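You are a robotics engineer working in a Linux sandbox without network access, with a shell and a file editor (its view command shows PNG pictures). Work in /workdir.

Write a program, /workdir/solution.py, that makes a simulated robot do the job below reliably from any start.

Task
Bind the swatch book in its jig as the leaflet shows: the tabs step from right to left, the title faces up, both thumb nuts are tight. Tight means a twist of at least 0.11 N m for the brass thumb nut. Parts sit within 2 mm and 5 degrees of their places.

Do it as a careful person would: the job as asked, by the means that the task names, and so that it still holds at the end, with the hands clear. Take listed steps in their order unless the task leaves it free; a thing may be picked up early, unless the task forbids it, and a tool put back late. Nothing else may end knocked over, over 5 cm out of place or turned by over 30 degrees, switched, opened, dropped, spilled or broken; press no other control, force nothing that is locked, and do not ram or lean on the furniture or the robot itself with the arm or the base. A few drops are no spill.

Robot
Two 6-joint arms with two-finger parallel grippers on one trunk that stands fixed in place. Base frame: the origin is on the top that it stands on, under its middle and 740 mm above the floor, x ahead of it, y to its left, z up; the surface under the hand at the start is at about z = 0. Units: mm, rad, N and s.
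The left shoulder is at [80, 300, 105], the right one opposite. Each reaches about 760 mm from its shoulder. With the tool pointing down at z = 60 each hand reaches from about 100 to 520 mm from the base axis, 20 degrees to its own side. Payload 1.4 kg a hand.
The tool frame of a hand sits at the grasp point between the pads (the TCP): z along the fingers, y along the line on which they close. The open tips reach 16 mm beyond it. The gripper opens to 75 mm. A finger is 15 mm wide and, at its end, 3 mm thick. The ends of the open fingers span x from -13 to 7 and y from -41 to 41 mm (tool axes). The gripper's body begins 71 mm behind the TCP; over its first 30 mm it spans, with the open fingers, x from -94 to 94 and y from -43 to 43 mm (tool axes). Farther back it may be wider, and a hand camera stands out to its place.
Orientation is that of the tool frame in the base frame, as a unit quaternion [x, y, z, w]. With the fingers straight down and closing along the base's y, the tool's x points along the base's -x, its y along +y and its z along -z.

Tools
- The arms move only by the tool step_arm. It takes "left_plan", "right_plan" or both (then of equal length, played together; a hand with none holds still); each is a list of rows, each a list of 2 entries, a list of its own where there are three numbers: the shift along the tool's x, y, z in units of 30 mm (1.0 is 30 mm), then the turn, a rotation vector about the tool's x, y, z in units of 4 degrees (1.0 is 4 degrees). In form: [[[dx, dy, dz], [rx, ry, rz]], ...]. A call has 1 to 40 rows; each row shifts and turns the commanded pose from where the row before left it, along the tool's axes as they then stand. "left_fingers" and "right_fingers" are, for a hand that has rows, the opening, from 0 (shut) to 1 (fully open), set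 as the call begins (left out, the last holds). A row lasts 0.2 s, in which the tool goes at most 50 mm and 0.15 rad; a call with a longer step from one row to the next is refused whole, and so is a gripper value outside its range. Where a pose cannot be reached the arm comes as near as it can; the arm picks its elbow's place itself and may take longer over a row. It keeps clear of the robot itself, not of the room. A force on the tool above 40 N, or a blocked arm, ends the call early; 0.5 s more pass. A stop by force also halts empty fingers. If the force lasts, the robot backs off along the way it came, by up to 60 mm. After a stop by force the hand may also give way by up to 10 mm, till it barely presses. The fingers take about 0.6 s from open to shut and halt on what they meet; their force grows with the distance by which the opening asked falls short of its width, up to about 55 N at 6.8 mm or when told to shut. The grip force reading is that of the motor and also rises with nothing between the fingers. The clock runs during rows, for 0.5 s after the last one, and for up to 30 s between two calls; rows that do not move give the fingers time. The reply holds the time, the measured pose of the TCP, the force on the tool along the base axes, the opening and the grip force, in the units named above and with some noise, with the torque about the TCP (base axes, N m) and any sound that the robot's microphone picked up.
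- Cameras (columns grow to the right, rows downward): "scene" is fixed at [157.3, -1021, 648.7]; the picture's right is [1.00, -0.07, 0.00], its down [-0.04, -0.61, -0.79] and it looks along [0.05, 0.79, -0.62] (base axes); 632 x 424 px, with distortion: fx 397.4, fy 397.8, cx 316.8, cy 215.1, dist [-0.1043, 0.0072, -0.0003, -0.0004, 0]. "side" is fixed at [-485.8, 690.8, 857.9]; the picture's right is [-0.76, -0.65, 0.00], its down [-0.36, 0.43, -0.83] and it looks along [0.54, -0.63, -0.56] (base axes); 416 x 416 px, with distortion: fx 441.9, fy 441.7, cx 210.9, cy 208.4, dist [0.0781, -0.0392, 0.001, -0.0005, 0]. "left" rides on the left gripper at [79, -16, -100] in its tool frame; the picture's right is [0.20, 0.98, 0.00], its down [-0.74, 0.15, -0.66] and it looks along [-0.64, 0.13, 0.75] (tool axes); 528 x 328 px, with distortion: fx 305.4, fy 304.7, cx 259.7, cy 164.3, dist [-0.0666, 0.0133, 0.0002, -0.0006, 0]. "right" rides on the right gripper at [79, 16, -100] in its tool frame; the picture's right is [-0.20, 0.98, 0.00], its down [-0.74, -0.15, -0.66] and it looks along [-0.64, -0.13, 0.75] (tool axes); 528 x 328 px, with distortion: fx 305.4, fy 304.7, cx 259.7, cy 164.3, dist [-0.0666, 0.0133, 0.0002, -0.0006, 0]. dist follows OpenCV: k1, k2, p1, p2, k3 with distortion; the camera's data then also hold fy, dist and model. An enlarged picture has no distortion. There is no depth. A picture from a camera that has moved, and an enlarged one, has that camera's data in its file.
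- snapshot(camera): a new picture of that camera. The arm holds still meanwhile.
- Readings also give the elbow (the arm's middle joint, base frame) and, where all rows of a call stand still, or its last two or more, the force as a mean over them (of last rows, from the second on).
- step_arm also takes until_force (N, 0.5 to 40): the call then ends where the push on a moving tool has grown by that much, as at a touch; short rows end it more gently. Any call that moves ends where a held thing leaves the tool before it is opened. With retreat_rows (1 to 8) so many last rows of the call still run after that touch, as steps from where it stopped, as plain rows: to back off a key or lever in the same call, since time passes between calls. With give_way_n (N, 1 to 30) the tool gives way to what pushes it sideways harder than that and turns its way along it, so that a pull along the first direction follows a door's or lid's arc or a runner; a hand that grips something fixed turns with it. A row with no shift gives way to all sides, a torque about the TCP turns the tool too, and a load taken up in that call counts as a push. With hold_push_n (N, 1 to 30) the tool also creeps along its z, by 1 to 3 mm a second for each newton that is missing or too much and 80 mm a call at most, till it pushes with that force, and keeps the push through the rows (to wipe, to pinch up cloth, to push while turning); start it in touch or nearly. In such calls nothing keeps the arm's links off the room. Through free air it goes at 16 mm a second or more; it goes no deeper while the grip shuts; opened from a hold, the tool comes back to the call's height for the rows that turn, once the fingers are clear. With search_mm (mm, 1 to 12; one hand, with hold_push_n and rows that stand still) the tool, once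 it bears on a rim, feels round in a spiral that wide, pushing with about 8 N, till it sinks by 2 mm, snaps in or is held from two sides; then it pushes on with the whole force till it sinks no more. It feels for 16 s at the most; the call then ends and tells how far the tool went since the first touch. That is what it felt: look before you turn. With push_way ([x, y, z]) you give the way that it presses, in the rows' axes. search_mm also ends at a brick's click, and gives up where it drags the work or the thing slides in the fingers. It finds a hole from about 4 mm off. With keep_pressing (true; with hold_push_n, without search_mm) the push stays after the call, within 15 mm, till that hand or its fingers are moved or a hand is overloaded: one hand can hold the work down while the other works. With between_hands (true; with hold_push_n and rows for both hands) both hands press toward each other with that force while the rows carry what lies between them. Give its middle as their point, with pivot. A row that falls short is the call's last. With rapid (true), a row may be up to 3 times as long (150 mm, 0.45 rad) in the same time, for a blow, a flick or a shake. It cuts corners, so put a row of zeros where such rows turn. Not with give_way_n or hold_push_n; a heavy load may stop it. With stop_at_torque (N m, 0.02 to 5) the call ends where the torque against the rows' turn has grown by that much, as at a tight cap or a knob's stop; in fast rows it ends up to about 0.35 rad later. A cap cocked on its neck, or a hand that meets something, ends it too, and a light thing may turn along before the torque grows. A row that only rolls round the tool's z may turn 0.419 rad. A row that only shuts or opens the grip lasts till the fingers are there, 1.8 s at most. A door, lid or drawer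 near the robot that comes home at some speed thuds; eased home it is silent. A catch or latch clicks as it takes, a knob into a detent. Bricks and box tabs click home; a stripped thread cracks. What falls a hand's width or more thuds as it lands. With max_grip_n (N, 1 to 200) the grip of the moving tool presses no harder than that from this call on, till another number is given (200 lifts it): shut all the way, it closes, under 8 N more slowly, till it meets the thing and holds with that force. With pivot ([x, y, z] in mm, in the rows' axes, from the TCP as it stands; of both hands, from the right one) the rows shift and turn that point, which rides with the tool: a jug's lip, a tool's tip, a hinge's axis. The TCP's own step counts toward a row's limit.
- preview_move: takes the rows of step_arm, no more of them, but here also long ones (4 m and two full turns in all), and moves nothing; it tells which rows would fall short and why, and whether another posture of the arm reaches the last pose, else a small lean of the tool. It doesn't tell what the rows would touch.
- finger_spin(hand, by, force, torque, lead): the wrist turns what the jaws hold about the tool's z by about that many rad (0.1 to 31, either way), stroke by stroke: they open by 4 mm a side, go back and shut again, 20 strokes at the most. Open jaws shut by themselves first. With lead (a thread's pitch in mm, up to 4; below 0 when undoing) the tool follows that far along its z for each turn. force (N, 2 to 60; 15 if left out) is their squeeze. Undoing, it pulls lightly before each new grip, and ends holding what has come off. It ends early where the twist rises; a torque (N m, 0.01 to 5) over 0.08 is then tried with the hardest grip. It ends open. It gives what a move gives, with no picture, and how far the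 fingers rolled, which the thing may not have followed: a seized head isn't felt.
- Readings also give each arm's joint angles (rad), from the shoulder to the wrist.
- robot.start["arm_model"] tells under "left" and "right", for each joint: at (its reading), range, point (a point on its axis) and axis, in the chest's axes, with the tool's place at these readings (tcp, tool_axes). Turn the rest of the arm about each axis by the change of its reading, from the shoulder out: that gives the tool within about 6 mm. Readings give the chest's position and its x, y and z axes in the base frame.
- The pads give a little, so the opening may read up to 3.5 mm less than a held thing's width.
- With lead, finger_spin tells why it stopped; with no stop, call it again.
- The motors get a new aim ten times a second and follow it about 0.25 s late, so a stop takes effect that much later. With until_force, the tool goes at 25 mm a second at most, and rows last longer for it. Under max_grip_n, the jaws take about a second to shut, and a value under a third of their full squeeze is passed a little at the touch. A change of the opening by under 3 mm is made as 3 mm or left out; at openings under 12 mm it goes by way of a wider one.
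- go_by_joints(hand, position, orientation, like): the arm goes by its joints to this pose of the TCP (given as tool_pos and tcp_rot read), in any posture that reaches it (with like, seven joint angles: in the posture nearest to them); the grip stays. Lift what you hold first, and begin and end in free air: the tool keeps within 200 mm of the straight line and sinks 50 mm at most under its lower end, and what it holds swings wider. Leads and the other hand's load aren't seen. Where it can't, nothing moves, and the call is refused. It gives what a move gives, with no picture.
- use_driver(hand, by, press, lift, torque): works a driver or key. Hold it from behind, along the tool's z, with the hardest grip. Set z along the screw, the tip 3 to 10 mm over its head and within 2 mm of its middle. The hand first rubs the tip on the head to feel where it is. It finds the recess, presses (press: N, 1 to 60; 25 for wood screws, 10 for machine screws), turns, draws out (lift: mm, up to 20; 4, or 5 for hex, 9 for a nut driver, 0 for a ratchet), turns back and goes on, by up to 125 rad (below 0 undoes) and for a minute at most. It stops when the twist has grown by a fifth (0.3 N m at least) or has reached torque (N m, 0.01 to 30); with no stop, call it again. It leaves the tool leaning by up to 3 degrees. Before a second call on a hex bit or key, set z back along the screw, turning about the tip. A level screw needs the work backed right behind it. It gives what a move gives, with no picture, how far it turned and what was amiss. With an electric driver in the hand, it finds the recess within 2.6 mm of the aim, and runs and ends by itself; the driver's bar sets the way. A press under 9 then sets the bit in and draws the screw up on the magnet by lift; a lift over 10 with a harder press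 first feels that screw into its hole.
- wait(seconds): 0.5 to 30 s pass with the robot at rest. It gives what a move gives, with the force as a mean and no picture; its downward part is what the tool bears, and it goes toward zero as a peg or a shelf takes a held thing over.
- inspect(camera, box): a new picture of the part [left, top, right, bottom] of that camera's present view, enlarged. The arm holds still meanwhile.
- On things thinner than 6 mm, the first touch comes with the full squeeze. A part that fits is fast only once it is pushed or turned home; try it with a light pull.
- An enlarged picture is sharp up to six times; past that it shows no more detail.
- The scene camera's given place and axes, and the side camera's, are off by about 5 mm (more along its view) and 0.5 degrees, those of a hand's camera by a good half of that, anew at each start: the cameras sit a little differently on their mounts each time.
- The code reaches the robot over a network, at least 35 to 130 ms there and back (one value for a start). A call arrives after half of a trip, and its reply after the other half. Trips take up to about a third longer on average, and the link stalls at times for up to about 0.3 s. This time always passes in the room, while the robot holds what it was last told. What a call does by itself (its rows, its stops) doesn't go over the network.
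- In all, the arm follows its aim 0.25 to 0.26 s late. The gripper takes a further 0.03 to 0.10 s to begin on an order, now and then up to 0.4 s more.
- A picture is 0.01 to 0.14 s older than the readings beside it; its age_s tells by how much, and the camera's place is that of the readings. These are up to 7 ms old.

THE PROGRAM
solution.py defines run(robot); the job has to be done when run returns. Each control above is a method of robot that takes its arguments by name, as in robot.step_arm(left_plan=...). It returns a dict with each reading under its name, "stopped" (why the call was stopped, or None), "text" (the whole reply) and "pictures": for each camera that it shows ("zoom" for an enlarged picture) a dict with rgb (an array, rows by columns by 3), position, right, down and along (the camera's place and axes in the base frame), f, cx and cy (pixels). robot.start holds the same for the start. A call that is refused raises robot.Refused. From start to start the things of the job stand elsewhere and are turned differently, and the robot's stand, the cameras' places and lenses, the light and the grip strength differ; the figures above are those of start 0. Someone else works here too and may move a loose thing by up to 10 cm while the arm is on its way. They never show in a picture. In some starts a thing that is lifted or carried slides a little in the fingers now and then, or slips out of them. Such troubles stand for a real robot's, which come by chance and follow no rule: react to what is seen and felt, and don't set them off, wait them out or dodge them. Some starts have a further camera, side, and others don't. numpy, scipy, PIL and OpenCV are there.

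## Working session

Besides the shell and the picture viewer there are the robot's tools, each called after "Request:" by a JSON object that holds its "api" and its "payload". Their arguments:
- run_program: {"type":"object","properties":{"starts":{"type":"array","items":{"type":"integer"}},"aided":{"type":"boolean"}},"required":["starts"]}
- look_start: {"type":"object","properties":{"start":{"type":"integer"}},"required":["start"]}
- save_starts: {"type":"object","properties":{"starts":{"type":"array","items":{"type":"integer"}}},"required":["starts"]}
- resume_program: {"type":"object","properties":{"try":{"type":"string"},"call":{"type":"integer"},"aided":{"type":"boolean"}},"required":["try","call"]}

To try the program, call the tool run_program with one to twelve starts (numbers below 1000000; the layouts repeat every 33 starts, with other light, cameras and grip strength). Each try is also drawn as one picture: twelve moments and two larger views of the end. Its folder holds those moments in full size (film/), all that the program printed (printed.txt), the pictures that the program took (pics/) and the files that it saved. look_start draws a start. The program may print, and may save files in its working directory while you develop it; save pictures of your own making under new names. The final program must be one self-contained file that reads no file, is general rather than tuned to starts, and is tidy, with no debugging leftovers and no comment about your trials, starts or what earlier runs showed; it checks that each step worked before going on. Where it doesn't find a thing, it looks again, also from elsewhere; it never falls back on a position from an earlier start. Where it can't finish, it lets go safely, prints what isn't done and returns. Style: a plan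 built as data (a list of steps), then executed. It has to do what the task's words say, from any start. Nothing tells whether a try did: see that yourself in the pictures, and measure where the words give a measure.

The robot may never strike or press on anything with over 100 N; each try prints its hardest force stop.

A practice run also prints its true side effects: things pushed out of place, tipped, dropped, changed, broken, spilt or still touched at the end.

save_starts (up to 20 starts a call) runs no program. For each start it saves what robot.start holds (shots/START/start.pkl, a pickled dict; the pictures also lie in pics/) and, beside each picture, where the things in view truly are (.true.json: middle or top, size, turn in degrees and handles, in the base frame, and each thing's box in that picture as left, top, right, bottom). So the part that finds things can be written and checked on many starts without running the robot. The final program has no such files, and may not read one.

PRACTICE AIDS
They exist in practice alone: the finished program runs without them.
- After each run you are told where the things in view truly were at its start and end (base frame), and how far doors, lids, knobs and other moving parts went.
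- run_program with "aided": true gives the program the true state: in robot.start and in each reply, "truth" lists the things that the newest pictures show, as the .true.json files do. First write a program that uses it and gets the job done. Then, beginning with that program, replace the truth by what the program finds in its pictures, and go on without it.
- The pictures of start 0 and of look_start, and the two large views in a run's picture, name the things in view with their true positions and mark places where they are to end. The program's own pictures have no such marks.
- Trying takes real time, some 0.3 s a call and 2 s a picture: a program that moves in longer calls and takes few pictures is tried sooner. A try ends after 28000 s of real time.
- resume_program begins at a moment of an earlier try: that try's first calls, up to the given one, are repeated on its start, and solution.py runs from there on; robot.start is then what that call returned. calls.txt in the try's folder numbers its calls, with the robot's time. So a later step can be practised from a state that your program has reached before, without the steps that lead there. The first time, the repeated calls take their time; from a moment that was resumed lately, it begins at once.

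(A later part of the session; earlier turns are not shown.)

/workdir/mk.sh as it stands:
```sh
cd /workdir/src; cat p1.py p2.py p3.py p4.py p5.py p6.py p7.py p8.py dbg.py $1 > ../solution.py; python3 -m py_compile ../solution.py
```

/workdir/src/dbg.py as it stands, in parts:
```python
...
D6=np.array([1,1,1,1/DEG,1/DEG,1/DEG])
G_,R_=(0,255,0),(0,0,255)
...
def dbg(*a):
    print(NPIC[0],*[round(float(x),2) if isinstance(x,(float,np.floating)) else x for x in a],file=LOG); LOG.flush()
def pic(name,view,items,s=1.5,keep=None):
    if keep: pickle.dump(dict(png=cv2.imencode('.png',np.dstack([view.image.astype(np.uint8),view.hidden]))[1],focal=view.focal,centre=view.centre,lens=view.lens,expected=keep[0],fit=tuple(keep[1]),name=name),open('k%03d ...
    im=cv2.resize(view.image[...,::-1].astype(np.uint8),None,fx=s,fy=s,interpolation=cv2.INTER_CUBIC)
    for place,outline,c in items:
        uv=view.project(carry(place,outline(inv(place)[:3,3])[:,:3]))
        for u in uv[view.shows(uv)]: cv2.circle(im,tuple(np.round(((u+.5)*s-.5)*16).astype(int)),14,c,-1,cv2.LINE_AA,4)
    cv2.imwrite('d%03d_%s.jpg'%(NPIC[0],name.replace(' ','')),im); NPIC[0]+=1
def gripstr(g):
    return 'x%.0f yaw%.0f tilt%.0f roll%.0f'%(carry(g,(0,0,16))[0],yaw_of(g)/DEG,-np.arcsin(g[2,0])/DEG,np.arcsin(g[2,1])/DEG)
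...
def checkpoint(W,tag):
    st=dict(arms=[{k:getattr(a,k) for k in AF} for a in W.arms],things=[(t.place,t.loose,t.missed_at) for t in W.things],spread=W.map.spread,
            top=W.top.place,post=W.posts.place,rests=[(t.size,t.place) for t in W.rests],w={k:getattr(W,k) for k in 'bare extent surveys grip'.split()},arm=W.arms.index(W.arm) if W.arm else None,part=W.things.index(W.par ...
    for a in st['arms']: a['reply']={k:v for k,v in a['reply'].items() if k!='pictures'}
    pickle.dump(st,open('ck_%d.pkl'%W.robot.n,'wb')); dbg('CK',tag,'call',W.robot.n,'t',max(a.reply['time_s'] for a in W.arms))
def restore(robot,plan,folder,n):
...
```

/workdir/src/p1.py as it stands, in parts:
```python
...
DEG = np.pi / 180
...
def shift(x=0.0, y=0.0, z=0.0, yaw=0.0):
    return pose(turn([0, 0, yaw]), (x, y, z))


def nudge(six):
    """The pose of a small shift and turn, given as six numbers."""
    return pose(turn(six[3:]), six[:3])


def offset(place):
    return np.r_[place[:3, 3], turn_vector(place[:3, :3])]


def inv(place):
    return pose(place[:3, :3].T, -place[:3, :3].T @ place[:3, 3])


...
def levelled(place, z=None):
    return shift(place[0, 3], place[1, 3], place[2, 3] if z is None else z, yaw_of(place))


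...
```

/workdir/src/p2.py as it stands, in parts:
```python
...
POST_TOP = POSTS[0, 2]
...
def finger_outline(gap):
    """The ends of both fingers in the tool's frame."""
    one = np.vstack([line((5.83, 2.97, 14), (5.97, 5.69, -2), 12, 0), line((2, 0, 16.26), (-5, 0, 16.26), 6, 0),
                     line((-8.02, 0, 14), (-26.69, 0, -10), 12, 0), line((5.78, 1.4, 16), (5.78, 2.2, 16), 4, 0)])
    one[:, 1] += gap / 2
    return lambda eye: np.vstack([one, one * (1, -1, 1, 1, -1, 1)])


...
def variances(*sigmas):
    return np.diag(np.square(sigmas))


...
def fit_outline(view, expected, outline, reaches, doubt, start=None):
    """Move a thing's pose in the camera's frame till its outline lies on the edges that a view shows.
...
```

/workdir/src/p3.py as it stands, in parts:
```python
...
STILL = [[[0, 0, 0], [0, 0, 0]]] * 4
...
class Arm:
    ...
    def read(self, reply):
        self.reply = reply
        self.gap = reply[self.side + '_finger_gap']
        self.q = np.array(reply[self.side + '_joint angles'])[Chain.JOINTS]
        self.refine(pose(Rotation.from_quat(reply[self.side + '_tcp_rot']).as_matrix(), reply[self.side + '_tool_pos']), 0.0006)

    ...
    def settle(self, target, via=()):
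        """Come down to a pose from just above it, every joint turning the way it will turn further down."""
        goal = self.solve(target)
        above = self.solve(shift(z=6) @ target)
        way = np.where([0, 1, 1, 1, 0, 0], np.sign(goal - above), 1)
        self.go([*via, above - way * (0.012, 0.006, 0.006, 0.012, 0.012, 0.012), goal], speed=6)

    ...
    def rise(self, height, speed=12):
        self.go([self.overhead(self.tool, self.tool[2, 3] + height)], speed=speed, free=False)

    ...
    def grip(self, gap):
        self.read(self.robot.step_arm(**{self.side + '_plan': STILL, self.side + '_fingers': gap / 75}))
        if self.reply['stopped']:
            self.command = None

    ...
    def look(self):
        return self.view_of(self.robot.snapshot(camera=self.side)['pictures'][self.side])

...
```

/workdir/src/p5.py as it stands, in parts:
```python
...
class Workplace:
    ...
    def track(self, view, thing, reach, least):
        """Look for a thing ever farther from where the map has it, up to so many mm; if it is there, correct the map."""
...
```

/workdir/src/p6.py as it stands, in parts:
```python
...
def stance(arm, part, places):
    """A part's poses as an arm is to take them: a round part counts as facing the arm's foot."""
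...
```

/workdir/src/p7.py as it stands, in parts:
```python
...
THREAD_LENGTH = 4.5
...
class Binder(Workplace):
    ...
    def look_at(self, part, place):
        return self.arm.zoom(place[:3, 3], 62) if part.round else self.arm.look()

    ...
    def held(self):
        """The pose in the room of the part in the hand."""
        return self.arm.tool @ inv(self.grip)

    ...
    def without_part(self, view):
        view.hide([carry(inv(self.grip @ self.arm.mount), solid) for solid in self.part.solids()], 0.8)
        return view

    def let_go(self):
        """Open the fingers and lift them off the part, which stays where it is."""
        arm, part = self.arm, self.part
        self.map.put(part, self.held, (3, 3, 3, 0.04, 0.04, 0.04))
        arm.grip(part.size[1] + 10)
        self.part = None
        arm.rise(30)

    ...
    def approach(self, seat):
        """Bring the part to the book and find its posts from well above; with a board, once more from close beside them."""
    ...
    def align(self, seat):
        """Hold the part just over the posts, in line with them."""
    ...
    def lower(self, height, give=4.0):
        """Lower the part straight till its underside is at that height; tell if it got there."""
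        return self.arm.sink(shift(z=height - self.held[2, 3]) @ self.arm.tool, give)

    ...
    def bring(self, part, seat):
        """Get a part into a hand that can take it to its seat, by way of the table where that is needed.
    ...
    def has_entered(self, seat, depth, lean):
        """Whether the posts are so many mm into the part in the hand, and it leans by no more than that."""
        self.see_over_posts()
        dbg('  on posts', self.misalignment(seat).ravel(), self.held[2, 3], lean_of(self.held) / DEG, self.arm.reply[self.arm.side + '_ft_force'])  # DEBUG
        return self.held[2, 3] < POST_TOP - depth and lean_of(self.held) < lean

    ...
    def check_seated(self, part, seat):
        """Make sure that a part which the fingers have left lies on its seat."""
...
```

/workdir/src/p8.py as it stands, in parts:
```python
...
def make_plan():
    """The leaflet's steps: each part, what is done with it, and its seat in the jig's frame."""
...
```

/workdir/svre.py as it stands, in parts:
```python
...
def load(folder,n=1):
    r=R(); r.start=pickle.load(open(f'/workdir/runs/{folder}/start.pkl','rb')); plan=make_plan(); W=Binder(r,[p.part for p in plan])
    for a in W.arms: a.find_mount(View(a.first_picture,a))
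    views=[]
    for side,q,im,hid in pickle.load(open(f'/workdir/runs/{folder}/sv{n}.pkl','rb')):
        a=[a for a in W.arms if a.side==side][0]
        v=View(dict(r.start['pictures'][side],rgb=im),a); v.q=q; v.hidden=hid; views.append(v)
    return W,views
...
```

```bash
cd /workdir; cut -c1-220 runs/036_start33/log.txt | head -150
```

```text
0 CK first nut call 480 t 926.5
0 route first nut [ 528.81 -356.04   -0.07    0.01    0.      2.66] right x0 yaw0 tilt8 roll0 None t 926.5
0   track first nut [-5.42 -2.02 -2.47  0.08  0.41  0.17] 0.95 80 s2 sd [4.19 5.49 3.98] [0.22 0.1  0.38] 2 True
1   track first nut [-0.48  1.76  0.58  0.01  0.12 -3.26] 0.96 81 s4 sd [1.02 1.13 1.16] [0.22 0.07 0.24] 1 True
2   track first nut [-0.18  0.3  -0.08  0.09  0.14 -0.84] 0.98 82 s1 sd [0.51 0.55 0.58] [0.2  0.07 0.22] 1 True
3   track first nut [-0.25  0.16  0.07  0.04  0.14  0.03] 0.99 83 s1 sd [0.46 0.52 0.55] [0.19 0.07 0.2 ] 1 True
4      sink 0.23 [-0.19  0.74  2.36] 2.14 [-0.3, -0.6, 1.4]
4      sink 0.0 [ 1.17 -0.38 -0.87] 1.27 [3.1, -1.7, 2.3]
4   down [-1.56 -0.24 -2.44] [3.1, -1.7, 2.3] [ 525.72 -358.48    0.  ]
4   gap 18.2
4   lookout [ 0 12] [16.23 20.51] 2.03
4   hold [ 0.04  0.22 -0.73 -0.14 -2.92 -0.  ] 1.00 48 18.2
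4   track top of the stack [-2.52  1.19  0.   -0.32  0.43  0.04] 0.95 107 s4 sd [2.62 2.92 1.59] [0.09 0.23 0.2 ] 1 True
5   track posts [-0.81  0.81  0.27  0.08  0.03 -0.18] 1.00 32 s2 sd [0.73 0.81 0.39] [0.22 0.48 0.35] 1 True
6   settle [-2.49 -1.91] 51.21
6   settle [1.34 1.34] 54.63
6   settle [ 0.14 -0.  ] 52.62
6   hold [-0.13  0.   -0.13 -0.11  0.37  0.  ] 0.98 46 18.2
6   track top of the stack [ 0.55  0.04  0.26 -0.11  0.06 -0.02] 0.98 125 s1 sd [0.77 0.92 0.66] [0.08 0.16 0.12] 1 True
7   seen [0.07 0.62] 52.42
7      sink 3.17 [ 0.98 -0.33  5.13] 1.97 [0.1, -1.5, 2.9]
7      sink 2.05 [ 1.19 -0.19  4.59] 4.5 [2.2, 0.0, 6.2]
7   hold [-0.16  0.05 -0.35  0.11 -2.14  0.  ] 0.98 47 18.2
7   track top of the stack [-0.18  0.23 -0.16  0.02  0.08 -0.1 ] 0.98 123 s3 sd [0.46 0.55 0.39] [0.08 0.14 0.11] 1 True
8   on posts [1.57 0.52] 49.11 1.46 [2.2, 0.0, 6.2]
8 TEXT right ['stopped in row 18 (right hand): the held thing left the tool; the commanded pose is now the measured one'] [ 0.51 -0.04  2.08  1.03  1.3  -1.26] [0.43 0.01 2.05 1.19 1.72 1.86]
8 TROUBLE first nut 0 the right arm was stopped: stopped in row 18 (right hand): the held thing left the tool; the commanded pose is now the measured one
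8 CK trouble call 507 t 974.0
8 CK first nut call 510 t 978.9
8 round first nut [ 293.19 -181.1     6.84] 1.0 84 [ 293.25 -180.86   21.41]
8 route first nut [ 292.65 -181.17   20.98   -0.94   -1.97    4.85] right x0 yaw0 tilt-0 roll0 None t 986.6
8   track first nut [ 1.86 -1.33 27.05  1.06  2.43 -0.5 ] 0.95 61 s47 sd [3.17 3.23 3.98] [0.26 0.08 0.44] 4 False
9   track first nut [ 2.02 -0.1  -3.69 -0.73 -0.38 -0.23] 0.92 77 s3 sd [2.85 3.09 2.25] [0.08 0.21 0.32] 1 True
10   seated [ 0.35  0.5  -0.68 -0.26 -0.05 -0.07]
10 sweep x0 yaw0 tilt-0 roll0 -1.85 1.85
10   nut [ 0.09 -1.18  0.08 -0.64 -0.08 -0.01] 0.95 80
11   nut [-2.43 -1.67  0.63  0.57 -0.99  0.04] 0.95 80
12   line [-1.27 -2.64  0.47] [ 0.8   1.45 -2.13  1.9   1.4   1.32] z 48.88 sag [-0.49 -0.36 -0.37  0.16 -0.32 -0.24] fr [1.02 1.51 1.56 1.89 1.6  1.45]
12   line [-1.75 -1.51  0.43] [ 0.83  1.97 -2.47  1.67  1.62  1.32] z 48.88 sag [-0.34  0.05 -0.64 -0.03 -0.15 -0.19] fr [1.07 1.63 1.64 1.83 1.65 1.47]
12   line [-1.49 -0.5  -0.5 ] [ 0.68  1.74 -2.5   1.48  1.71  1.31] z 48.88 sag [-0.36  0.08 -0.74 -0.19 -0.05 -0.17] fr [1.06 1.64 1.68 1.78 1.68 1.48]
12   stroke False [ 1.79 -3.05 -1.83  1.83] [-0.68 -2.15  1.5  -2.15  0.78  2.58] [2.5, 1.5, 1.6] [0.1, -0.07, 0.12] 18.6 55.3 t 1023.5
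12   nut [ 4.88  2.68 -0.81  0.26  1.78 -0.03] 0.98 82
13   nut [-6.01 -3.1   0.29  0.32 -0.96  0.05] 0.93 78
14   line [0.64 0.74 0.  ] [ 0.35  1.66 -2.43  2.    1.28  0.91] z 48.36 sag [-0.53  0.05 -0.75  0.01 -0.23 -0.37] fr [1.01 1.63 1.68 1.85 1.63 1.42]
14   stroke False [ 0.85 -0.74 -1.3   1.84] [-0.71 -2.32  1.6  -2.13 -1.27  2.67] [3.0, 1.4, 1.7] [-0.03, -0.12, 0.1] 18.6 54.6 t 1052.3
14   nut [ 4.13  2.28  0.52 -1.96  0.28  0.1 ] 0.51 43
15   nut [ 5.78  2.66 -0.81  0.67  1.71  0.05] 0.92 77
16   nut [-4.94 -2.25  0.23  0.57 -0.85  0.07] 0.95 80
17   line [ 0.72 -0.45  0.16] [ 0.67  1.27 -2.    1.53  1.24  1.32] z 47.79 sag [-0.43 -0.16 -0.53 -0.15 -0.31 -0.23] fr [1.04 1.57 1.61 1.8  1.61 1.46]
17   stroke False [ 0.89  0.03 -1.21  1.84] [-0.58 -2.04  1.3  -1.72 -0.85  2.68] [3.2, 0.8, 0.4] [-0.03, -0.08, 0.06] 18.6 55.0 t 1083.1
17   nut [ 5.17  2.3  -0.55  0.14  1.61 -0.07] 0.96 81
18   nut [-4.06 -2.99  0.34  0.99 -0.87  0.13] 0.93 78
19   line [0.87 0.12 0.44] [ 0.93  1.3  -1.83  1.51  1.48  1.92] z 47.57 sag [-0.27 -0.21 -0.37 -0.22 -0.22  0.11] fr [1.09 1.56 1.57 1.78 1.63 1.56]
19   stroke False [ 1.3  -0.66 -0.93  1.84] [-0.78 -2.62  2.19 -2.51  1.64  3.03] [3.5, 2.7, 1.8] [-0.02, -0.07, 0.07] 18.6 54.3 t 1106.9
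19   nut [ 5.06  3.31 -0.86 -0.08  1.49  0.09] 0.94 79
20   nut [-5.46 -2.53  0.38  0.82 -1.12  0.06] 0.99 83
21   line [0.09 0.77 0.03] [ 0.47  1.05 -1.68  1.5   1.24  1.42] z 47.09 sag [-0.45 -0.36 -0.24 -0.25 -0.3  -0.01] fr [1.03 1.51 1.53 1.77 1.61 1.52]
21   stroke False [ 0.49 -0.05 -1.34  1.84] [-0.77 -1.92  1.23 -1.65 -1.08  2.97] [3.4, 1.5, 0.5] [-0.08, -0.08, 0.08] 18.2 55.0 t 1133.7
21   nut [ 4.84  2.48 -0.68  0.06  1.4   0.09] 0.96 81
22   nut [-4.9  -2.34  0.43  0.84 -0.85  0.06] 0.95 80
23   line [1.27 0.85 0.56] [ 0.54  1.22 -1.64  1.94  1.19  1.4 ] z 46.84 sag [-0.47 -0.33 -0.18 -0.04 -0.36 -0.07] fr [1.03 1.52 1.51 1.83 1.59 1.51]
23   stroke False [ 0.76 -0.64 -1.15  1.84] [-1.04 -1.9   1.49 -1.74  1.39  2.51] [4.4, 4.1, 0.3] [-0.03, -0.01, 0.1] 18.2 54.7 t 1160.8
23   nut [ 1.5   2.33  0.53 -0.68  0.4  -0.  ] 0.56 47
24   nut [ 5.57  2.55 -0.78  0.51  1.5  -0.02] 0.90 76
25   nut [-4.61 -3.05  0.51  0.81 -0.66  0.06] 0.92 77
26   line [-0.41 -0.35 -0.08] [ 0.71  1.41 -1.88  1.75  1.41  1.78] z 46.57 sag [-0.39 -0.22 -0.28 -0.06 -0.27  0.1 ] fr [1.05 1.55 1.54 1.82 1.62 1.56]
26   stroke False [-0.19 -0.06 -1.39  1.84] [-1.26 -2.61  2.07  1.03  1.57  2.75] [4.3, 3.3, 0.4] [-0.12, -0.11, 0.09] 18.2 55.0 t 1184.9
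26   nut [ 4.58  2.01 -0.93  0.06  1.36  0.07] 0.90 76
27   nut [-5.63 -1.54  0.32  0.84 -0.55  0.06] 0.96 81
28   line [-0.39 -1.29 -0.18] [ 0.88  1.24 -1.82  1.4   1.22  1.77] z 45.96 sag [-0.28 -0.27 -0.28 -0.24 -0.33  0.16] fr [1.08 1.54 1.54 1.77 1.6  1.58]
28   stroke False [ 1.29  0.41 -1.83  1.84] [-1.25 -2.24  1.49 -1.53  1.41  2.79] [3.4, 2.6, 1.2] [-0.04, -0.08, 0.08] 18.2 54.9 t 1212.9
28   nut [ 0.83  2.03  3.18 -1.76 -1.36 -0.01] 0.68 57
29   nut [ 5.29  2.43 -0.58 -0.2   1.25  0.09] 0.95 80
30   nut [-4.82 -2.45  0.1   0.91 -0.86  0.09] 0.93 78
31   line [1.18 1.16 0.96] [ 0.65  1.38 -1.56  1.86  1.18  1.28] z 45.49 sag [-0.36 -0.21 -0.15 -0.08 -0.37 -0.07] fr [1.06 1.56 1.5  1.82 1.59 1.51]
31   stroke False [ 0.88 -0.08 -0.77  1.84] [-1.23 -2.2   2.05 -2.18  1.27  2.63] [2.7, 3.4, 1.7] [0.01, -0.11, 0.14] 18.2 55.6 t 1240.2
31   nut [ 4.55  2.41 -0.8  -0.13  0.48  0.07] 0.92 77
32   nut [-4.98 -2.18  0.32  0.57 -0.85  0.04] 0.94 79
33   line [-0.97 -1.4  -0.37] [ 0.94  1.59 -2.02  1.58  1.26  1.35] z 45.01 sag [-0.24 -0.09 -0.33 -0.16 -0.35 -0.11] fr [1.1  1.59 1.55 1.8  1.59 1.49]
33   stroke False [ 0.42 -0.1  -2.27  1.83] [-1.06 -2.11  1.27 -1.36  1.43  4.04] [2.4, 2.8, 0.8] [-0.02, -0.1, 0.22] 18.2 54.8 t 1269.4
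33   nut [ 1.33  1.99  2.7  -1.23 -0.94  0.02] 0.73 61
34   nut [-0.36 -1.42 -1.83  1.44 -1.38  0.05] 0.87 73
35   line [ 0.89  1.56 -0.71] [ 0.54  1.22 -1.93  2.37  1.18  1.23] z 45.89 sag [-0.4  -0.23 -0.35  0.21 -0.38 -0.19] fr [1.05 1.55 1.56 1.9  1.58 1.47]
35 TEXT right ['stopped in row 6 (right hand): the torque grew by the amount asked; the commanded pose is now the measured one'] [ 0.63  0.03  2.04  1.12  1.53 -1.24] [ 0.28 -0.07  2.13  1.13  1.54  1.71]
35   stroke False [-0.99  0.49 -0.73 -1.42] None [-0.1, 0.2, 0.1] [0.07, -0.08, -0.14] 18.2 55.1 t 1287.4
35   nut [-0.56 -0.59 -0.82  1.3  -1.4   0.06] 0.93 78
36   line [-0.79 -1.32  0.65] [ 0.88  1.67 -1.97  1.54  1.2   1.59] z 45.06 sag [-0.28 -0.06 -0.38 -0.08 -0.38 -0.03] fr [1.08 1.6  1.57 1.82 1.58 1.52]
36 TEXT right ['stopped in row 10 (right hand): the torque grew by the amount asked; the commanded pose is now the measured one'] [ 0.65 -0.01  2.08  1.11  1.55 -1.39] [ 0.58  0.1   1.97  1.09  1.54 -0.79]
36   stroke True [-1.42 -0.07  0.41 -1.59] None [0.4, 1.0, 0.4] [-0.03, -0.06, -0.06] 18.6 55.4 t 1299.3
36   nut [ 0.19  0.23 -0.38  0.68 -1.27  0.05] 0.95 80
37   nut height 44.69 True
37 CK second nut call 621 t 1304.1
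37 route second nut [ 538.5  -103.69   -0.15    0.01    0.02   14.42] right x0 yaw0 tilt16 roll0 None t 1304.1
37   track second nut [-6.01  5.56 -0.96 -0.    0.57 -2.01] 0.96 81 s3 sd [4.19 5.22 4.36] [0.27 0.06 0.34] 2 True
38   track second nut [-1.19  2.9   1.44 -0.23 -0.05 -2.02] 0.96 81 s8 sd [1.1  1.31 1.36] [0.29 0.06 0.23] 1 True
39   track second nut [-0.09 -0.41  0.91 -0.05  0.08  0.36] 0.99 83 s3 sd [0.58 0.66 0.7 ] [0.25 0.05 0.21] 1 True
40   track second nut [-0.31 -0.25  0.2  -0.09  0.08  2.36] 0.99 83 s2 sd [0.49 0.58 0.63] [0.24 0.05 0.19] 1 True
41   down [-1.51  1.7  -2.2 ] [8.5, 3.5, 1.6] [ 534.59 -102.08    0.01]
41   gap 18.2
41   lookout [0 8] [16.16 21.21] 1.7
41   hold [-0.53  0.29 -0.5  -0.18 -1.16  0.  ] 1.00 47 18.2
41   track top of the stack [ 3.67  7.01 -0.2   0.36 -0.19 -1.09] 0.94 142 s9 sd [2.59 3.22 2.  ] [0.09 0.21 0.17] 3 True
42   track posts [ 0.49 -0.1  -0.04 -0.01 -0.   -0.19] 1.00 32 s1 sd [0.72 0.82 0.41] [0.22 0.48 0.34] 1 True
43   settle [-0.66 -0.54] 53.05
43   settle [0.71 1.3 ] 53.77
43   settle [-0.23 -0.68] 54.32
43   hold [-0.55  0.06 -0.39  0.03  0.76 -0.  ] 1.00 47 18.2
43   track top of the stack [-1.22 -0.7  -0.11 -0.13 -0.06  0.2 ] 0.97 139 s7 sd [0.63 0.89 0.66] [0.08 0.18 0.13] 1 True
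44   seen [ 0.59 -1.51] 53.83
44   settle [-0.96 -0.16] 54.0
44   settle [-0.37 -0.04] 53.35
44   hold [ 0.03  0.01  0.03 -0.08 -0.01  0.  ] 0.96 44 18.2
44   track top of the stack [-0.16 -0.08 -0.06 -0.04 -0.02  0.02] 0.96 137 s0 sd [0.41 0.59 0.43] [0.07 0.15 0.12] 1 True
45   seen [-0.23 -0.2 ] 53.39
45      sink 3.56 [-0.69 -0.04  5.57] 2.01 [-0.3, -1.9, 4.5]
45      sink 2.23 [-0.49  0.27  5.56] 5.34 [-1.4, -1.0, 7.5]
45   hold [-0.18  0.   -0.13 -0.05  0.34 -0.  ] 1.00 46 18.2
45   track top of the stack [-0.31 -0.16  0.03  0.    0.01  0.02] 0.98 139 s1 sd [0.37 0.54 0.39] [0.07 0.14 0.11] 1 True
46   on posts [-0.57 -0.21] 49.94 0.35 [-1.4, -1.0, 7.5]
46   hold [-2.77  0.48  2.2  -0.65  0.09  0.  ] 1.00 43 18.2
47   track top of the stack [ 0.33 -1.75  0.01 -0.04 -0.14  0.24] 1.00 66 s2 sd [1.64 2.25 1.49] [0.63 0.24 0.26] 1 True
48   on posts [-1.68 -6.08] 45.15 1.95 [-4.0, -1.8, 4.3]
48   track second nut [ 5.78 -2.   -2.83  0.23  1.22 -0.56] 0.80 67 s19 sd [1.97 1.97 1.21] [0.36 0.12 0.31] 2 True
49   seated [ 3.52 -0.91 -1.86  0.41  1.07 -0.23]
49 sweep x0 yaw0 tilt-0 roll0 -1.85 1.85
49   nut [-1.14  3.05  1.82 -0.21  0.34 -0.09] 0.90 76
50   nut [-2.65 -0.64  0.15 -0.16 -0.4  -0.02] 0.44 37
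51   nut [-7.55 -1.97 -0.    0.31 -0.98  0.08] 0.94 68
52   line [ 1.11 -0.85 -0.65] [-1.17  1.04 -1.9  -1.87  1.36  1.4 ] z 48.86 sag [-0.07 -0.31 -0.38 -0.15 -0.11 -0.06] fr [1.12 1.53 1.54 1.84 1.66 1.51]
52   stroke False [-0.11 -0.1  -1.21  1.85] [-0.86 -1.86  1.23  1.58 -1.42  1.86] [3.4, 0.8, 1.0] [-0.11, -0.13, 0.06] 18.2 55.2 t 1395.9
52   nut [ 3.48  1.63  0.02 -0.8   0.83 -0.01] 0.45 38
53   nut [7.48 0.36 0.48 0.12 0.68 0.01] 0.93 69
54   nut [-5.29 -1.44 -0.79  0.19 -1.07 -0.05] 0.94 79
55   line [ 0.37  1.2  -0.15] [ 0.86  1.17 -1.89 -1.76  1.84  1.54] z 48.55 sag [-0.17 -0.34 -0.37 -0.03  0.03 -0.01] fr [1.09 1.52 1.54 1.81 1.71 1.52]
55   stroke False [ 0.88 -1.64 -0.73  1.84] [-0.83 -1.62  1.33  1.86  1.41  1.82] [4.7, 1.3, 0.9] [-0.1, -0.15, 0.06] 18.2 55.1 t 1420.7
55   nut [ 2.54  2.98  0.25 -1.57  0.76  0.08] 0.49 41
56   nut [ 6.35  2.26  0.18 -0.06  0.87  0.02] 0.94 79
57   nut [-5.8  -1.87 -0.38  0.14 -0.89  0.11] 0.76 64
58   line [0.49 0.25 0.01] [ 0.78  1.29 -2.02 -1.51  1.59  1.37] z 48.34 sag [-0.24 -0.28 -0.42  0.13 -0.04 -0.08] fr [1.07 1.54 1.55 1.76 1.69 1.5 ]
58   stroke False [ 0.42  1.26 -0.4   1.86] [-1.13 -1.13  0.81  2.26 -0.81  1.57] [3.5, 1.8, 0.6] [-0.06, -0.13, 0.08] 18.6 54.5 t 1449.8
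58   nut [ 5.14  1.57 -0.03 -0.41  1.23  0.05] 0.94 79
59   nut [-5.43 -1.29 -0.49  0.71 -1.01  0.08] 0.93 78
60   line [-2.28 -0.03 -0.97] [ 0.39  1.52 -2.61 -1.8   1.52  1.4 ] z 47.82 sag [-0.46 -0.15 -0.74  0.05 -0.1  -0.09] fr [1.01 1.58 1.65 1.78 1.67 1.5 ]
60   line [ 0.34 -1.27  0.01] [ 0.84  1.36 -2.39 -1.78  1.22  1.75] z 47.82 sag [-0.31 -0.18 -0.74  0.02 -0.28  0.08] fr [1.05 1.57 1.65 1.79 1.61 1.55]
60   stroke False [ 1.46  1.87 -0.24  1.85] [-1.1  -3.1   2.34  0.98 -0.54  2.42] [5.0, 0.4, -0.4] [-0.08, -0.1, 0.08] 18.6 55.3 t 1483.0
60   nut [ 5.42  1.36  0.13 -0.45  0.99 -0.01] 0.98 82
61   nut [-5.18 -1.52 -0.52  0.31 -1.11  0.06] 0.92 77
62   line [0.92 1.02 0.26] [ 0.76  1.1  -1.99 -1.7   1.71  1.56] z 47.43 sag [-0.3  -0.32 -0.54  0.05 -0.09  0.04] fr [1.05 1.52 1.59 1.78 1.67 1.54]
62   stroke False [ 0.35 -0.75 -0.49  1.84] [-1.02 -1.3   0.99  2.05  1.59  2.61] [5.0, 1.8, 0.5] [-0.08, -0.15, 0.1] 18.6 55.1 t 1507.5
62   nut [ 5.95  1.53  0.08 -0.48  0.89 -0.02] 0.98 82
```

```bash
cd /workdir; ls shots/0/pics; python3 -c "
import json
d=json.load(open('shots/0/pics/000_scene.true.json'))
print(type(d)); 
for t in (d if isinstance(d,list) else d.get('things',d)): print(t)
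" | cut -c1-260; grep -l "search_mm" src/*.py src_bak*/*.py *.py; cat src/e21.py
```

```text
000_left.json
000_left.png
000_left.true.json
000_right.json
000_right.png
000_right.true.json
000_scene.json
000_scene.png
000_scene.true.json
000_side.json
000_side.png
000_side.true.json
<class 'dict'>
{'name': 'black swatch board', 'centre': [169.0, -523.0, 14.0], 'size': [150.0, 56.0, 3.0], 'yaw': -177.0, 'tilt': 0, 'foot_top_z': [12.0, 15.0], 'box': [274, 303, 351, 329]}
{'name': 'purple swatch board', 'centre': [241.0, 141.0, 14.0], 'size': [150.0, 56.0, 3.0], 'yaw': 169.0, 'tilt': 0, 'foot_top_z': [12.0, 15.0], 'box': [306, 147, 344, 156]}
{'name': 'blue swatch board', 'centre': [349.0, -447.0, 14.0], 'size': [150.0, 56.0, 3.0], 'yaw': 2.0, 'tilt': 0, 'foot_top_z': [12.0, 15.0], 'box': [356, 268, 428, 289]}
{'name': 'teal swatch board', 'centre': [415.0, 94.0, 14.0], 'size': [150.0, 56.0, 3.0], 'yaw': -10.0, 'tilt': 0, 'foot_top_z': [12.0, 15.0], 'box': [352, 150, 399, 161]}
{'name': 'green swatch board', 'centre': [169.0, -437.0, 14.0], 'size': [150.0, 56.0, 3.0], 'yaw': -179.0, 'tilt': 0, 'foot_top_z': [12.0, 15.0], 'box': [274, 272, 345, 294]}
{'name': 'yellow swatch board', 'centre': [257.0, 226.0, 14.0], 'size': [150.0, 56.0, 3.0], 'yaw': 171.0, 'tilt': 0, 'foot_top_z': [12.0, 15.0], 'box': [312, 135, 346, 145]}
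{'name': 'orange swatch board', 'centre': [350.0, -533.0, 14.0], 'size': [150.0, 56.0, 3.0], 'yaw': -1.0, 'tilt': 0, 'foot_top_z': [12.0, 15.0], 'box': [362, 298, 440, 324]}
{'name': 'red swatch board', 'centre': [221.0, 45.0, 14.0], 'size': [150.0, 56.0, 3.0], 'yaw': -13.0, 'tilt': 0, 'foot_top_z': [12.0, 15.0], 'box': [298, 160, 342, 171]}
{'name': 'white swatch board', 'centre': [171.0, -621.0, 14.0], 'size': [150.0, 56.0, 3.0], 'yaw': 0.0, 'tilt': 0, 'foot_top_z': [12.0, 15.0], 'box': [273, 340, 358, 373]}
{'name': 'brown front cover', 'centre': [433.0, 184.0, 14.0], 'size': [150.0, 44.0, 3.0], 'yaw': -13.0, 'tilt': 0, 'foot_top_z': [12.0, 15.0], 'box': [353, 138, 398, 148]}
{'name': 'silver washer', 'centre': [350.0, 25.0, 14.0], 'size': [22.0, 21.0, 4.0], 'yaw': -101.0, 'tilt': 0, 'foot_top_z': [12.0, 16.0], 'box': [355, 165, 363, 170]}
{'name': 'silver washer', 'centre': [301.0, -613.0, 14.0], 'size': [22.0, 21.0, 4.0], 'yaw': -89.0, 'tilt': 0, 'foot_top_z': [12.0, 16.0], 'box': [379, 342, 392, 354]}
{'name': 'brass thumb nut', 'centre': [517.0, -100.0, 6.0], 'size': [20.0, 20.0, 12.0], 'yaw': -174.0, 'tilt': 0, 'foot_top_z': [0.0, 12.0]}
{'name': 'brass thumb nut', 'centre': [510.0, -355.0, 6.0], 'size': [20.0, 20.0, 12.0], 'yaw': -109.0, 'tilt': 0, 'foot_top_z': [0.0, 12.0], 'box': [445, 246, 454, 254]}
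{'name': 'back cover', 'centre': [264.0, -220.0, 30.0], 'size': [150.0, 56.0, 43.0], 'yaw': -90.0, 'tilt': 0, 'foot_top_z': [8.0, 51.0], 'box': [328, 197, 355, 239]}
{'name': 'slatted rest', 'centre': [328.0, 118.0, 6.0], 'size': [250.0, 290.0, 12.0], 'yaw': -101.0, 'tilt': 0, 'foot_top_z': [0.0, 12.0], 'box': [298, 136, 394, 180]}
def run(robot):
    plan=make_plan(); W=Binder(robot,[s.part for s in plan]); A=W.arms[0]; W.engage(A)
    def P(x,y,z,yaw,tilt):
        b=np.arctan2(A.chain.foot[1]-y,A.chain.foot[0]-x)
        return shift(x,y,z,b+yaw)@pose(turn([0,tilt,0]),(0,0,0))@FINGERS_DOWN
    out=[]
    def ask(tag,poses):
        last=A.chain.forward(A.command); rows=[]
        for p in poses:
            st=offset(inv(last)@p); rows.append([(st[:3]/30).tolist(),(st[3:]/(4*DEG)).tolist()]); last=p
        try: t=robot.preview_move(right_plan=rows)['text']
        except robot.Refused as e: t='REFUSED '+str(e)
        out.append((tag,poses,t)); pickle.dump(out,open('probe.pkl','wb'))
    A.go([A.solve(P(330,-300,120,0,0))])
    for yaw in (-1.9,-1.5,-1.1,-.7,-.35,0,.35,.7,1.1,1.5,1.9):
        for tilt in (-20,-10,0,10,20):
            for z in (0,45,90):
                ask(('base',yaw,tilt,z),[P(60+r,-300,z,yaw,tilt*DEG) for r in range(260,59,-8)])
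    A.go([A.solve(P(280,-100,120,0,0))])
    for y in (-170,-120,-70,-20,30,80,130):
        for yaw in (-1.6,-.8,0,.8,1.6):
            for tilt in (0,20):
                for z in (0,80):
                    ask(('mast',y,yaw,tilt,z),[P(x,y,z,yaw,tilt*DEG) for x in range(220,-1,-8)])
    print(out[80][2][:600])
```

```bash
cd /workdir; cat > src/e25.py <<'EOF'
def truth(W,tag):
    r=W.robot.snapshot(camera='scene')
    T=r['truth']; T=T if isinstance(T,list) else sum([v if isinstance(v,list) else v.get('things',[]) for v in T.values()],[])
    r=W.robot.snapshot(camera=W.arm.side)
    U=r['truth']; T=T+(U if isinstance(U,list) else sum([v if isinstance(v,list) else v.get('things',[]) for v in U.values()],[]))
    dbg('TRUTH',tag,sorted({(t['name'][:5],tuple(t['centre']),t['tilt'],tuple(t['foot_top_z'])) for t in T if ('nut' in t['name'] or 'back' in t['name']) and t['centre'][2]>20}))
def run(robot):
    cfg=open('/workdir/exp.txt').read().split()
    plan=make_plan(); W=restore(robot,plan,cfg[0],int(cfg[1]))
    nut,_,seat=plan[12]
    if not W.part:
        W.bring(nut,seat); W.approach(seat); checkpoint(W,'ready')
    ang=float(cfg[2])*DEG
    for r in map(float,cfg[4:]):
        dx,dy=r*np.cos(ang),r*np.sin(ang)
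        W.align(seat@shift(dx,dy)); W.lower(POST_TOP-7); dbg('OFFSET',dx,dy); W.has_entered(seat,1,1); truth(W,r)
        if cfg[3]=='search':
            rep=W.robot.step_arm(right_plan=STILL,hold_push_n=8,search_mm=5); W.arm.read(rep); W.arm.command=None
            dbg('SEARCH',[l for l in rep['text'].split('\n') if not l.startswith(('left_','right_','chest'))],rep['stopped'])
            W.has_entered(seat,1,1); truth(W,r); break
        if W.held[2,3]<49.9: break
        W.arm.rise(10,speed=6)
    W.let_go(); truth(W,'free')
    W.check_seated(nut, shift(z=THREAD_LENGTH) @ seat)
EOF
echo "034_start33 480 0 plain 5 4 3.3 2.7 2.1 1.5" > exp.txt; sh mk.sh e25.py
```

```text
(no output)
```

Request:
{"api": "resume_program", "payload": {"try": "034_start33", "call": 480, "aided": true}}

```text
start 33: the program ran to its end; ended at 1074 s after 109 calls; force stops 0; side effects: none; picture: runs/038_start33/film.png
truly, at the start (base frame, mm): black swatch board middle [169.0, -523.0, 14.0], turned -177.0 degrees; purple swatch board middle [241.0, 141.0, 14.0], turned 169.0 degrees; blue swatch board middle [349.0, -447.0, 14.0], turned 2.0 degrees; teal swatch board middle [415.0, 94.0, 14.0], turned -10.0 degrees; green swatch board middle [169.0, -437.0, 14.0], turned -179.0 degrees; yellow swatch board middle [257.0, 226.0, 14.0], turned 171.0 degrees; orange swatch board middle [350.0, -533.0, 14.0], turned -1.0 degrees; red swatch board middle [221.0, 45.0, 14.0], turned -13.0 degrees; white swatch board middle [171.0, -621.0, 14.0], turned 0.0 degrees; brown front cover middle [433.0, 184.0, 14.0], turned -13.0 degrees; silver washer middle [350.0, 25.0, 14.0], turned -101.0 degrees; silver washer middle [301.0, -613.0, 14.0], turned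 -89.0 degrees; brass thumb nut middle [517.0, -100.0, 6.0], turned -174.0 degrees; brass thumb nut middle [510.0, -355.0, 6.0], turned -109.0 degrees; back cover middle [264.0, -220.0, 30.0], turned -90.0 degrees; slatted rest middle [328.0, 118.0, 6.0], turned -101.0 degrees
truly, at the end (base frame, mm): black swatch board middle [264.0, -220.0, 12.0], turned -90.0 degrees; purple swatch board middle [264.0, -220.0, 15.0], turned -90.0 degrees; blue swatch board middle [264.0, -220.0, 18.0], turned -90.0 degrees; teal swatch board middle [264.0, -220.0, 21.0], turned -90.0 degrees; green swatch board middle [264.0, -220.0, 24.0], turned -90.0 degrees; yellow swatch board middle [264.0, -220.0, 27.0], turned -90.0 degrees; orange swatch board middle [264.0, -221.0, 30.0], turned -90.0 degrees; red swatch board middle [264.0, -221.0, 33.0], turned -90.0 degrees; white swatch board middle [264.0, -220.0, 36.0], turned -90.0 degrees; brown front cover middle [270.0, -220.0, 39.0], turned -90.0 degrees; silver washer middle [280.0, -260.0, 42.0], turned -141.0 degrees; silver washer middle [280.0, -180.0, 42.0], turned -8.0 degrees; brass thumb nut middle [517.0, -100.0, 6.0], turned -174.0 degrees; brass thumb nut middle [280.0, -180.0, 55.0], turned -78.0 degrees; back cover middle [264.0, -220.0, 30.0], turned -90.0 degrees; green furniture middle [220.0, 675.0, 6.0], turned -2.0 degrees
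```

```bash
cd /workdir; cut -c1-200 runs/038_start33/log.txt | sed -n '/CK ready/,$p'
```

```text
8 CK ready call 511 t 981.7
8   settle [-0.84 -1.55] 50.98
8   settle [1.08 0.42] 52.95
8   settle [-0.26  0.16] 53.21
8   hold [ 0.16 -0.06  0.16  0.12 -0.35  0.  ] 1.00 41 18.2
8   track top of the stack [ 0.01 -0.24  0.25 -0.02 -0.03  0.03] 0.97 132 s0 sd [0.8  0.97 0.66] [0.07 0.16 0.12] 1 True
9   seen [-0.16  0.04] 53.32
9      sink 3.53 [-0.5  -0.14  6.3 ] 2.78 [1.2, -1.0, 3.8]
9      sink 2.52 [-0.43 -0.14  6.17] 6.43 [1.4, -0.5, 6.4]
9 OFFSET 5.0 0.0
9   hold [ 0.05 -0.02  0.05  0.14  0.13 -0.  ] 0.98 40 18.2
9   track top of the stack [-0.07  0.02 -0.3  -0.03 -0.02  0.  ] 0.96 130 s1 sd [0.43 0.53 0.35] [0.07 0.14 0.11] 1 True
10   on posts [-0.61 -5.13] 51.01 0.34 [1.4, -0.5, 6.4]
10 TRUTH 5.0 [('back ', (264.0, -219.0, 30.0), 0, (8.0, 51.0)), ('brass', (278.0, -185.0, 57.0), 3, (50.0, 64.0))]
10   settle [-0.31 -0.46] 52.67
10   hold [-0.06  0.04 -0.07  0.07 -0.18 -0.  ] 1.00 41 18.2
10   track top of the stack [ 0.25  0.18  0.15  0.03 -0.01 -0.  ] 0.96 131 s1 sd [0.38 0.47 0.31] [0.07 0.12 0.11] 1 True
11   seen [-0.15 -0.67] 52.58
11   settle [0.21 0.06] 55.79
11   hold [ 0.37 -0.17  0.38  0.44 -0.47  0.  ] 0.95 39 18.2
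11   track top of the stack [-0.14 -0.06  0.04 -0.    0.02  0.01] 0.98 133 s0 sd [0.38 0.47 0.31] [0.07 0.11 0.11] 1 True
12   seen [-0.22  0.09] 56.36
12      sink 5.86 [0.36 0.49 7.78] 1.93 [0.4, -2.3, 2.8]
12      sink 3.11 [0.02 0.44 6.8 ] 5.61 [1.4, -0.4, 7.8]
12 OFFSET 4.0 0.0
12   hold [ 0.04  0.11  0.04 -0.   -0.29 -0.  ] 1.00 41 18.2
12   track top of the stack [-0.06 -0.16 -0.19 -0.04 -0.    0.01] 0.97 129 s0 sd [0.43 0.52 0.35] [0.07 0.11 0.11] 1 True
13   on posts [-0.06 -3.62] 51.5 0.57 [1.4, -0.4, 7.8]
13 TRUTH 4.0 [('back ', (264.0, -219.0, 30.0), 0, (8.0, 51.0)), ('brass', (279.0, -184.0, 57.0), 4, (50.0, 64.0))]
13   settle [0.16 0.47] 53.05
13   hold [-0.23  0.07 -0.24 -0.07  0.11  0.  ] 1.00 41 18.2
13   track top of the stack [-0.25 -0.06  0.22  0.01  0.03  0.02] 0.97 128 s1 sd [0.38 0.47 0.31] [0.07 0.1  0.11] 1 True
14   seen [0.26 0.54] 52.92
14      sink 3.37 [-0.23 -0.39  6.59] 3.23 [3.0, -0.4, 5.7]
14      sink 2.64 [-0.32 -0.36  6.52] 7.11 [2.4, 0.4, 9.7]
14 OFFSET 3.3 0.0
14   hold [-0.03  0.   -0.03  0.05  0.47  0.  ] 0.98 40 18.2
14   track top of the stack [-0.15 -0.2  -0.24 -0.05  0.   -0.  ] 0.97 127 s1 sd [0.37 0.46 0.3 ] [0.07 0.1  0.11] 1 True
15   on posts [-0.35 -3.1 ] 51.11 0.31 [2.4, 0.4, 9.7]
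15 TRUTH 3.3 [('back ', (264.0, -219.0, 30.0), 0, (8.0, 51.0)), ('brass', (279.0, -183.0, 57.0), 4, (50.0, 64.0))]
15   settle [ 0.72 -0.04] 55.62
15   hold [ 0.1  -0.06  0.12  0.2  -0.14 -0.  ] 0.90 38 18.2
15   track top of the stack [ 0.19  0.21  0.2   0.04 -0.02  0.  ] 0.98 130 s1 sd [0.41 0.5  0.33] [0.07 0.1  0.11] 1 True
16   seen [0.28 0.1 ] 55.7
16      sink 5.2 [-0.95 -0.51  6.71] 1.51 [0.3, -0.3, 4.2]
16      sink 2.69 [-0.98 -0.45  6.65] 5.47 [1.5, -0.9, 6.9]
16 OFFSET 2.7 0.0
16   hold [-0.31  0.11 -0.34 -0.08  0.54  0.  ] 0.95 40 18.2
16   track top of the stack [-0.04  0.09 -0.2  -0.01  0.   -0.02] 0.96 127 s1 sd [0.42 0.5  0.34] [0.07 0.1  0.11] 1 True
17   on posts [-0.54 -3.04] 50.9 0.71 [1.5, -0.9, 6.9]
17 TRUTH 2.7 [('back ', (264.0, -219.0, 30.0), 0, (8.0, 51.0)), ('brass', (278.0, -183.0, 57.0), 4, (50.0, 64.0))]
17   settle [-0.13 -0.74] 57.31
17   hold [ 0.29 -0.05  0.31  0.13 -0.71  0.  ] 0.88 37 18.2
17   track top of the stack [-0.01  0.09  0.07  0.01 -0.    0.01] 0.98 132 s0 sd [0.48 0.58 0.38] [0.07 0.1  0.11] 1 True
18   seen [-0.45 -0.72] 57.64
18   settle [-0.51 -0.67] 53.15
18   settle [ 0.3  -0.31] 54.45
18   hold [ 0.03 -0.03  0.03  0.1  -0.08  0.  ] 0.95 40 18.2
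18   track top of the stack [-0.11 -0.02  0.12  0.01  0.02 -0.03] 0.97 128 s0 sd [0.43 0.52 0.34] [0.07 0.1  0.11] 1 True
19   seen [ 0.2  -0.32] 54.61
19      sink 4.11 [0.27 0.23 6.81] 2.69 [1.2, -1.0, 3.2]
19      sink 2.72 [0.18 0.25 6.59] 6.56 [3.8, -0.1, 10.5]
19 OFFSET 2.1 0.0
19   hold [-0.12  0.04 -0.13 -0.04  0.39  0.  ] 0.98 40 18.2
19   track top of the stack [-0.07 -0.15 -0.31 -0.05 -0.01  0.01] 0.97 125 s1 sd [0.42 0.5  0.34] [0.07 0.1  0.11] 1 True
20   on posts [ 0.76 -2.13] 51.18 0.32 [3.8, -0.1, 10.5]
20 TRUTH 2.1 [('back ', (264.0, -219.0, 29.0), 0, (8.0, 51.0)), ('brass', (280.0, -182.0, 57.0), 4, (50.0, 64.0))]
20   settle [0.76 1.24] 55.16
20   settle [-1.11  0.26] 53.27
20   settle [1.55 0.3 ] 56.16
20   settle [-1.36 -0.74] 53.07
20   settle [-0.62 -0.09] 55.05
20   hold [-0.21  0.08 -0.23 -0.08  0.05  0.  ] 1.00 42 18.2
20   track top of the stack [-0.13 -0.05  0.17  0.01  0.02  0.04] 0.98 128 s1 sd [0.43 0.52 0.35] [0.07 0.1  0.11] 1 True
21   seen [-0.29  0.03] 54.87
21      sink 4.37 [-0.32 -0.41  6.45] 2.08 [0.1, -1.4, 3.4]
21      sink 2.58 [-0.19 -0.38  6.3 ] 5.8 [0.0, -1.6, 6.2]
21 OFFSET 1.5 0.0
21   hold [-0.11  0.   -0.1   0.02  0.98  0.  ] 0.95 40 18.2
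21   track top of the stack [ 0.05  0.03 -0.   -0.01 -0.   -0.  ] 0.98 126 s0 sd [0.41 0.5  0.33] [0.07 0.1  0.11] 1 True
22   on posts [-0.54 -1.73] 50.91 1.01 [0.0, -1.6, 6.2]
22 TRUTH 1.5 [('back ', (264.0, -219.0, 30.0), 0, (8.0, 51.0)), ('brass', (278.0, -182.0, 57.0), 4, (50.0, 64.0))]
22 TRUTH free [('back ', (264.0, -220.0, 30.0), 0, (8.0, 51.0)), ('brass', (280.0, -180.0, 55.0), 0, (49.0, 61.0))]
22   track first nut [ 0.48  2.11  1.22 -0.13  0.03 -0.15] 0.98 82 s2 sd [1.9  1.97 1.2 ] [0.08 0.21 0.33] 1 True
23   seated [ 0.38  1.24  0.83 -0.21 -0.   -0.06]
```

```bash
cd /workdir; echo "038_start33 511 0 search 3" > exp.txt
```

```text
(no output)
```

Request:
{"api": "resume_program", "payload": {"try": "038_start33", "call": 511, "aided": true}}

```text
start 33: the program ran to its end; ended at 1028 s after 26 calls; force stops 0; side effects: none; picture: runs/039_start33/film.png
truly, at the start (base frame, mm): black swatch board middle [169.0, -523.0, 14.0], turned -177.0 degrees; purple swatch board middle [241.0, 141.0, 14.0], turned 169.0 degrees; blue swatch board middle [349.0, -447.0, 14.0], turned 2.0 degrees; teal swatch board middle [415.0, 94.0, 14.0], turned -10.0 degrees; green swatch board middle [169.0, -437.0, 14.0], turned -179.0 degrees; yellow swatch board middle [257.0, 226.0, 14.0], turned 171.0 degrees; orange swatch board middle [350.0, -533.0, 14.0], turned -1.0 degrees; red swatch board middle [221.0, 45.0, 14.0], turned -13.0 degrees; white swatch board middle [171.0, -621.0, 14.0], turned 0.0 degrees; brown front cover middle [433.0, 184.0, 14.0], turned -13.0 degrees; silver washer middle [350.0, 25.0, 14.0], turned -101.0 degrees; silver washer middle [301.0, -613.0, 14.0], turned -89.0 degrees; brass thumb nut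 middle [517.0, -100.0, 6.0], turned -174.0 degrees; brass thumb nut middle [510.0, -355.0, 6.0], turned -109.0 degrees; back cover middle [264.0, -220.0, 30.0], turned -90.0 degrees; slatted rest middle [328.0, 118.0, 6.0], turned -101.0 degrees
truly, at the end (base frame, mm): black swatch board middle [264.0, -220.0, 12.0], turned -90.0 degrees; purple swatch board middle [265.0, -220.0, 15.0], turned -90.0 degrees; blue swatch board middle [264.0, -220.0, 18.0], turned -90.0 degrees; teal swatch board middle [265.0, -219.0, 21.0], turned -90.0 degrees; green swatch board middle [264.0, -220.0, 24.0], turned -90.0 degrees; yellow swatch board middle [265.0, -219.0, 27.0], turned -90.0 degrees; orange swatch board middle [265.0, -220.0, 30.0], turned -90.0 degrees; red swatch board middle [265.0, -219.0, 33.0], turned -90.0 degrees; white swatch board middle [265.0, -220.0, 36.0], turned -90.0 degrees; brown front cover middle [269.0, -220.0, 39.0], turned -90.0 degrees; silver washer middle [281.0, -259.0, 42.0], turned -138.0 degrees; silver washer middle [280.0, -179.0, 42.0], turned -11.0 degrees; brass thumb nut middle [517.0, -100.0, 6.0], turned -174.0 degrees; brass thumb nut middle [278.0, -191.0, 51.0], turned -62.0 degrees; back cover middle [264.0, -220.0, 29.0], turned -90.0 degrees; green furniture middle [220.0, 675.0, 6.0], turned -2.0 degrees
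```

```bash
cd /workdir; cut -c1-600 runs/039_start33/log.txt
```

```text
0   settle [-1.49 -1.86] 50.9
0   settle [0.33 1.34] 51.61
0   settle [-0.37 -1.32] 53.7
0   settle [ 0.88 -0.53] 53.53
0   settle [0.31 0.67] 55.74
0   hold [ 0.23 -0.09  0.21  0.32 -0.09 -0.  ] 1.00 42 18.2
0   track top of the stack [-0.07 -0.22  0.2  -0.06 -0.02  0.04] 0.97 131 s0 sd [0.78 0.94 0.65] [0.07 0.16 0.12] 1 True
1   seen [0.23 0.61] 55.99
1      sink 5.49 [0.44 0.66 6.66] 1.17 [0.8, 0.3, 2.8]
1      sink 2.67 [0.46 0.6  6.48] 4.99 [2.0, -1.1, 7.4]
1 OFFSET 3.0 0.0
1   hold [-0.11  0.04 -0.12  0.05 -0.31 -0.  ] 1.00 41 18.2
1   track top of the stack [-0.04 -0.13 -0.27 -0.04 -0.01  0.  ] 0.98 128 s1 sd [0.48 0.58 0.39] [0.07 0.14 0.12] 1 True
2   on posts [ 1.05 -1.87] 51.09 0.33 [2.0, -1.1, 7.4]
2 TRUTH 3.0 [('back ', (264.0, -220.0, 30.0), 0, (8.0, 51.0)), ('brass', (280.0, -182.0, 57.0), 3, (50.0, 64.0))]
2 SEARCH ['time_s: 1019.2', "right joints allow a turn about the tool's z of: [2.094, -2.094]", 'the right tool went since the first touch: [0.9, -0.4, -0.2]'] None
2   hold [-0.07  0.03 -0.05  0.04  0.25  0.  ] 1.00 41 18.2
2   track top of the stack [ 1.78  1.65 -0.51  0.11 -0.12 -0.26] 0.97 128 s36 sd [0.48 0.59 0.39] [0.07 0.13 0.12] 1 True
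3   on posts [ 1.34 -3.02] 50.82 1.67 [1.1, 4.0, 13.0]
3 TRUTH 3.0 [('back ', (264.0, -220.0, 29.0), 0, (8.0, 51.0)), ('brass', (280.0, -183.0, 57.0), 2, (51.0, 63.0))]
3 TRUTH free [('back ', (264.0, -220.0, 29.0), 0, (8.0, 51.0)), ('brass', (278.0, -191.0, 51.0), 38, (38.0, 64.0))]
3   track first nut [ 1.48 -7.49  0.91 -0.14 -0.3   0.13] 0.51 43 s16 sd [1.89 1.96 1.19] [0.15 0.28 0.56] 2 False
4   track first nut [10.17 -1.35 -4.41 -0.72  0.14 -0.28] 0.70 59 s13 sd [3.17 3.35 2.69] [0.07 0.22 0.46] 3 True
5   seated [ 2.43  0.03 -0.53 -0.24  0.52  0.02]
```

```bash
cd /workdir; sed -n '1,6p' src/e25.py > src/e26.py; cat >> src/e26.py <<'EOF'
def run(robot):
    plan=make_plan(); W=restore(robot,plan,'038_start33',511)
    nut,_,seat=plan[12]; A=W.arm
    dbg('grip',gripstr(W.grip),W.grip[:3,3])
    base=stance(A,nut,levelled(W.posts.place@seat,POST_TOP+14))
    for k,(a,b) in enumerate([(0,0),(8,0),(-8,0),(0,8),(0,-8),(0,0)]):
        A.settle(base@nudge([0,0,0,a*DEG,b*DEG,0])@W.grip)
        W.track(W.without_part(A.look()),W.top,7,.7)
        dbg('EST',offset(inv(base)@W.held)*D6,W.held[:3,3]); truth(W,(a,b))
    view=W.look_at(nut,W.held); e=inv(W.grip@A.mount)
    fit=fit_outline(view,e,nut.outline,(1.5,.7,.5),variances(2, 0.5, 1.5, 0.02, 0.06, 0.02))
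    pic('hold',view,[(fit.place,nut.outline,G_),(inv(A.mount),finger_outline(A.gap),R_)],s=2,keep=(e,fit))
EOF
sh mk.sh e26.py
```

```text
(no output)
```

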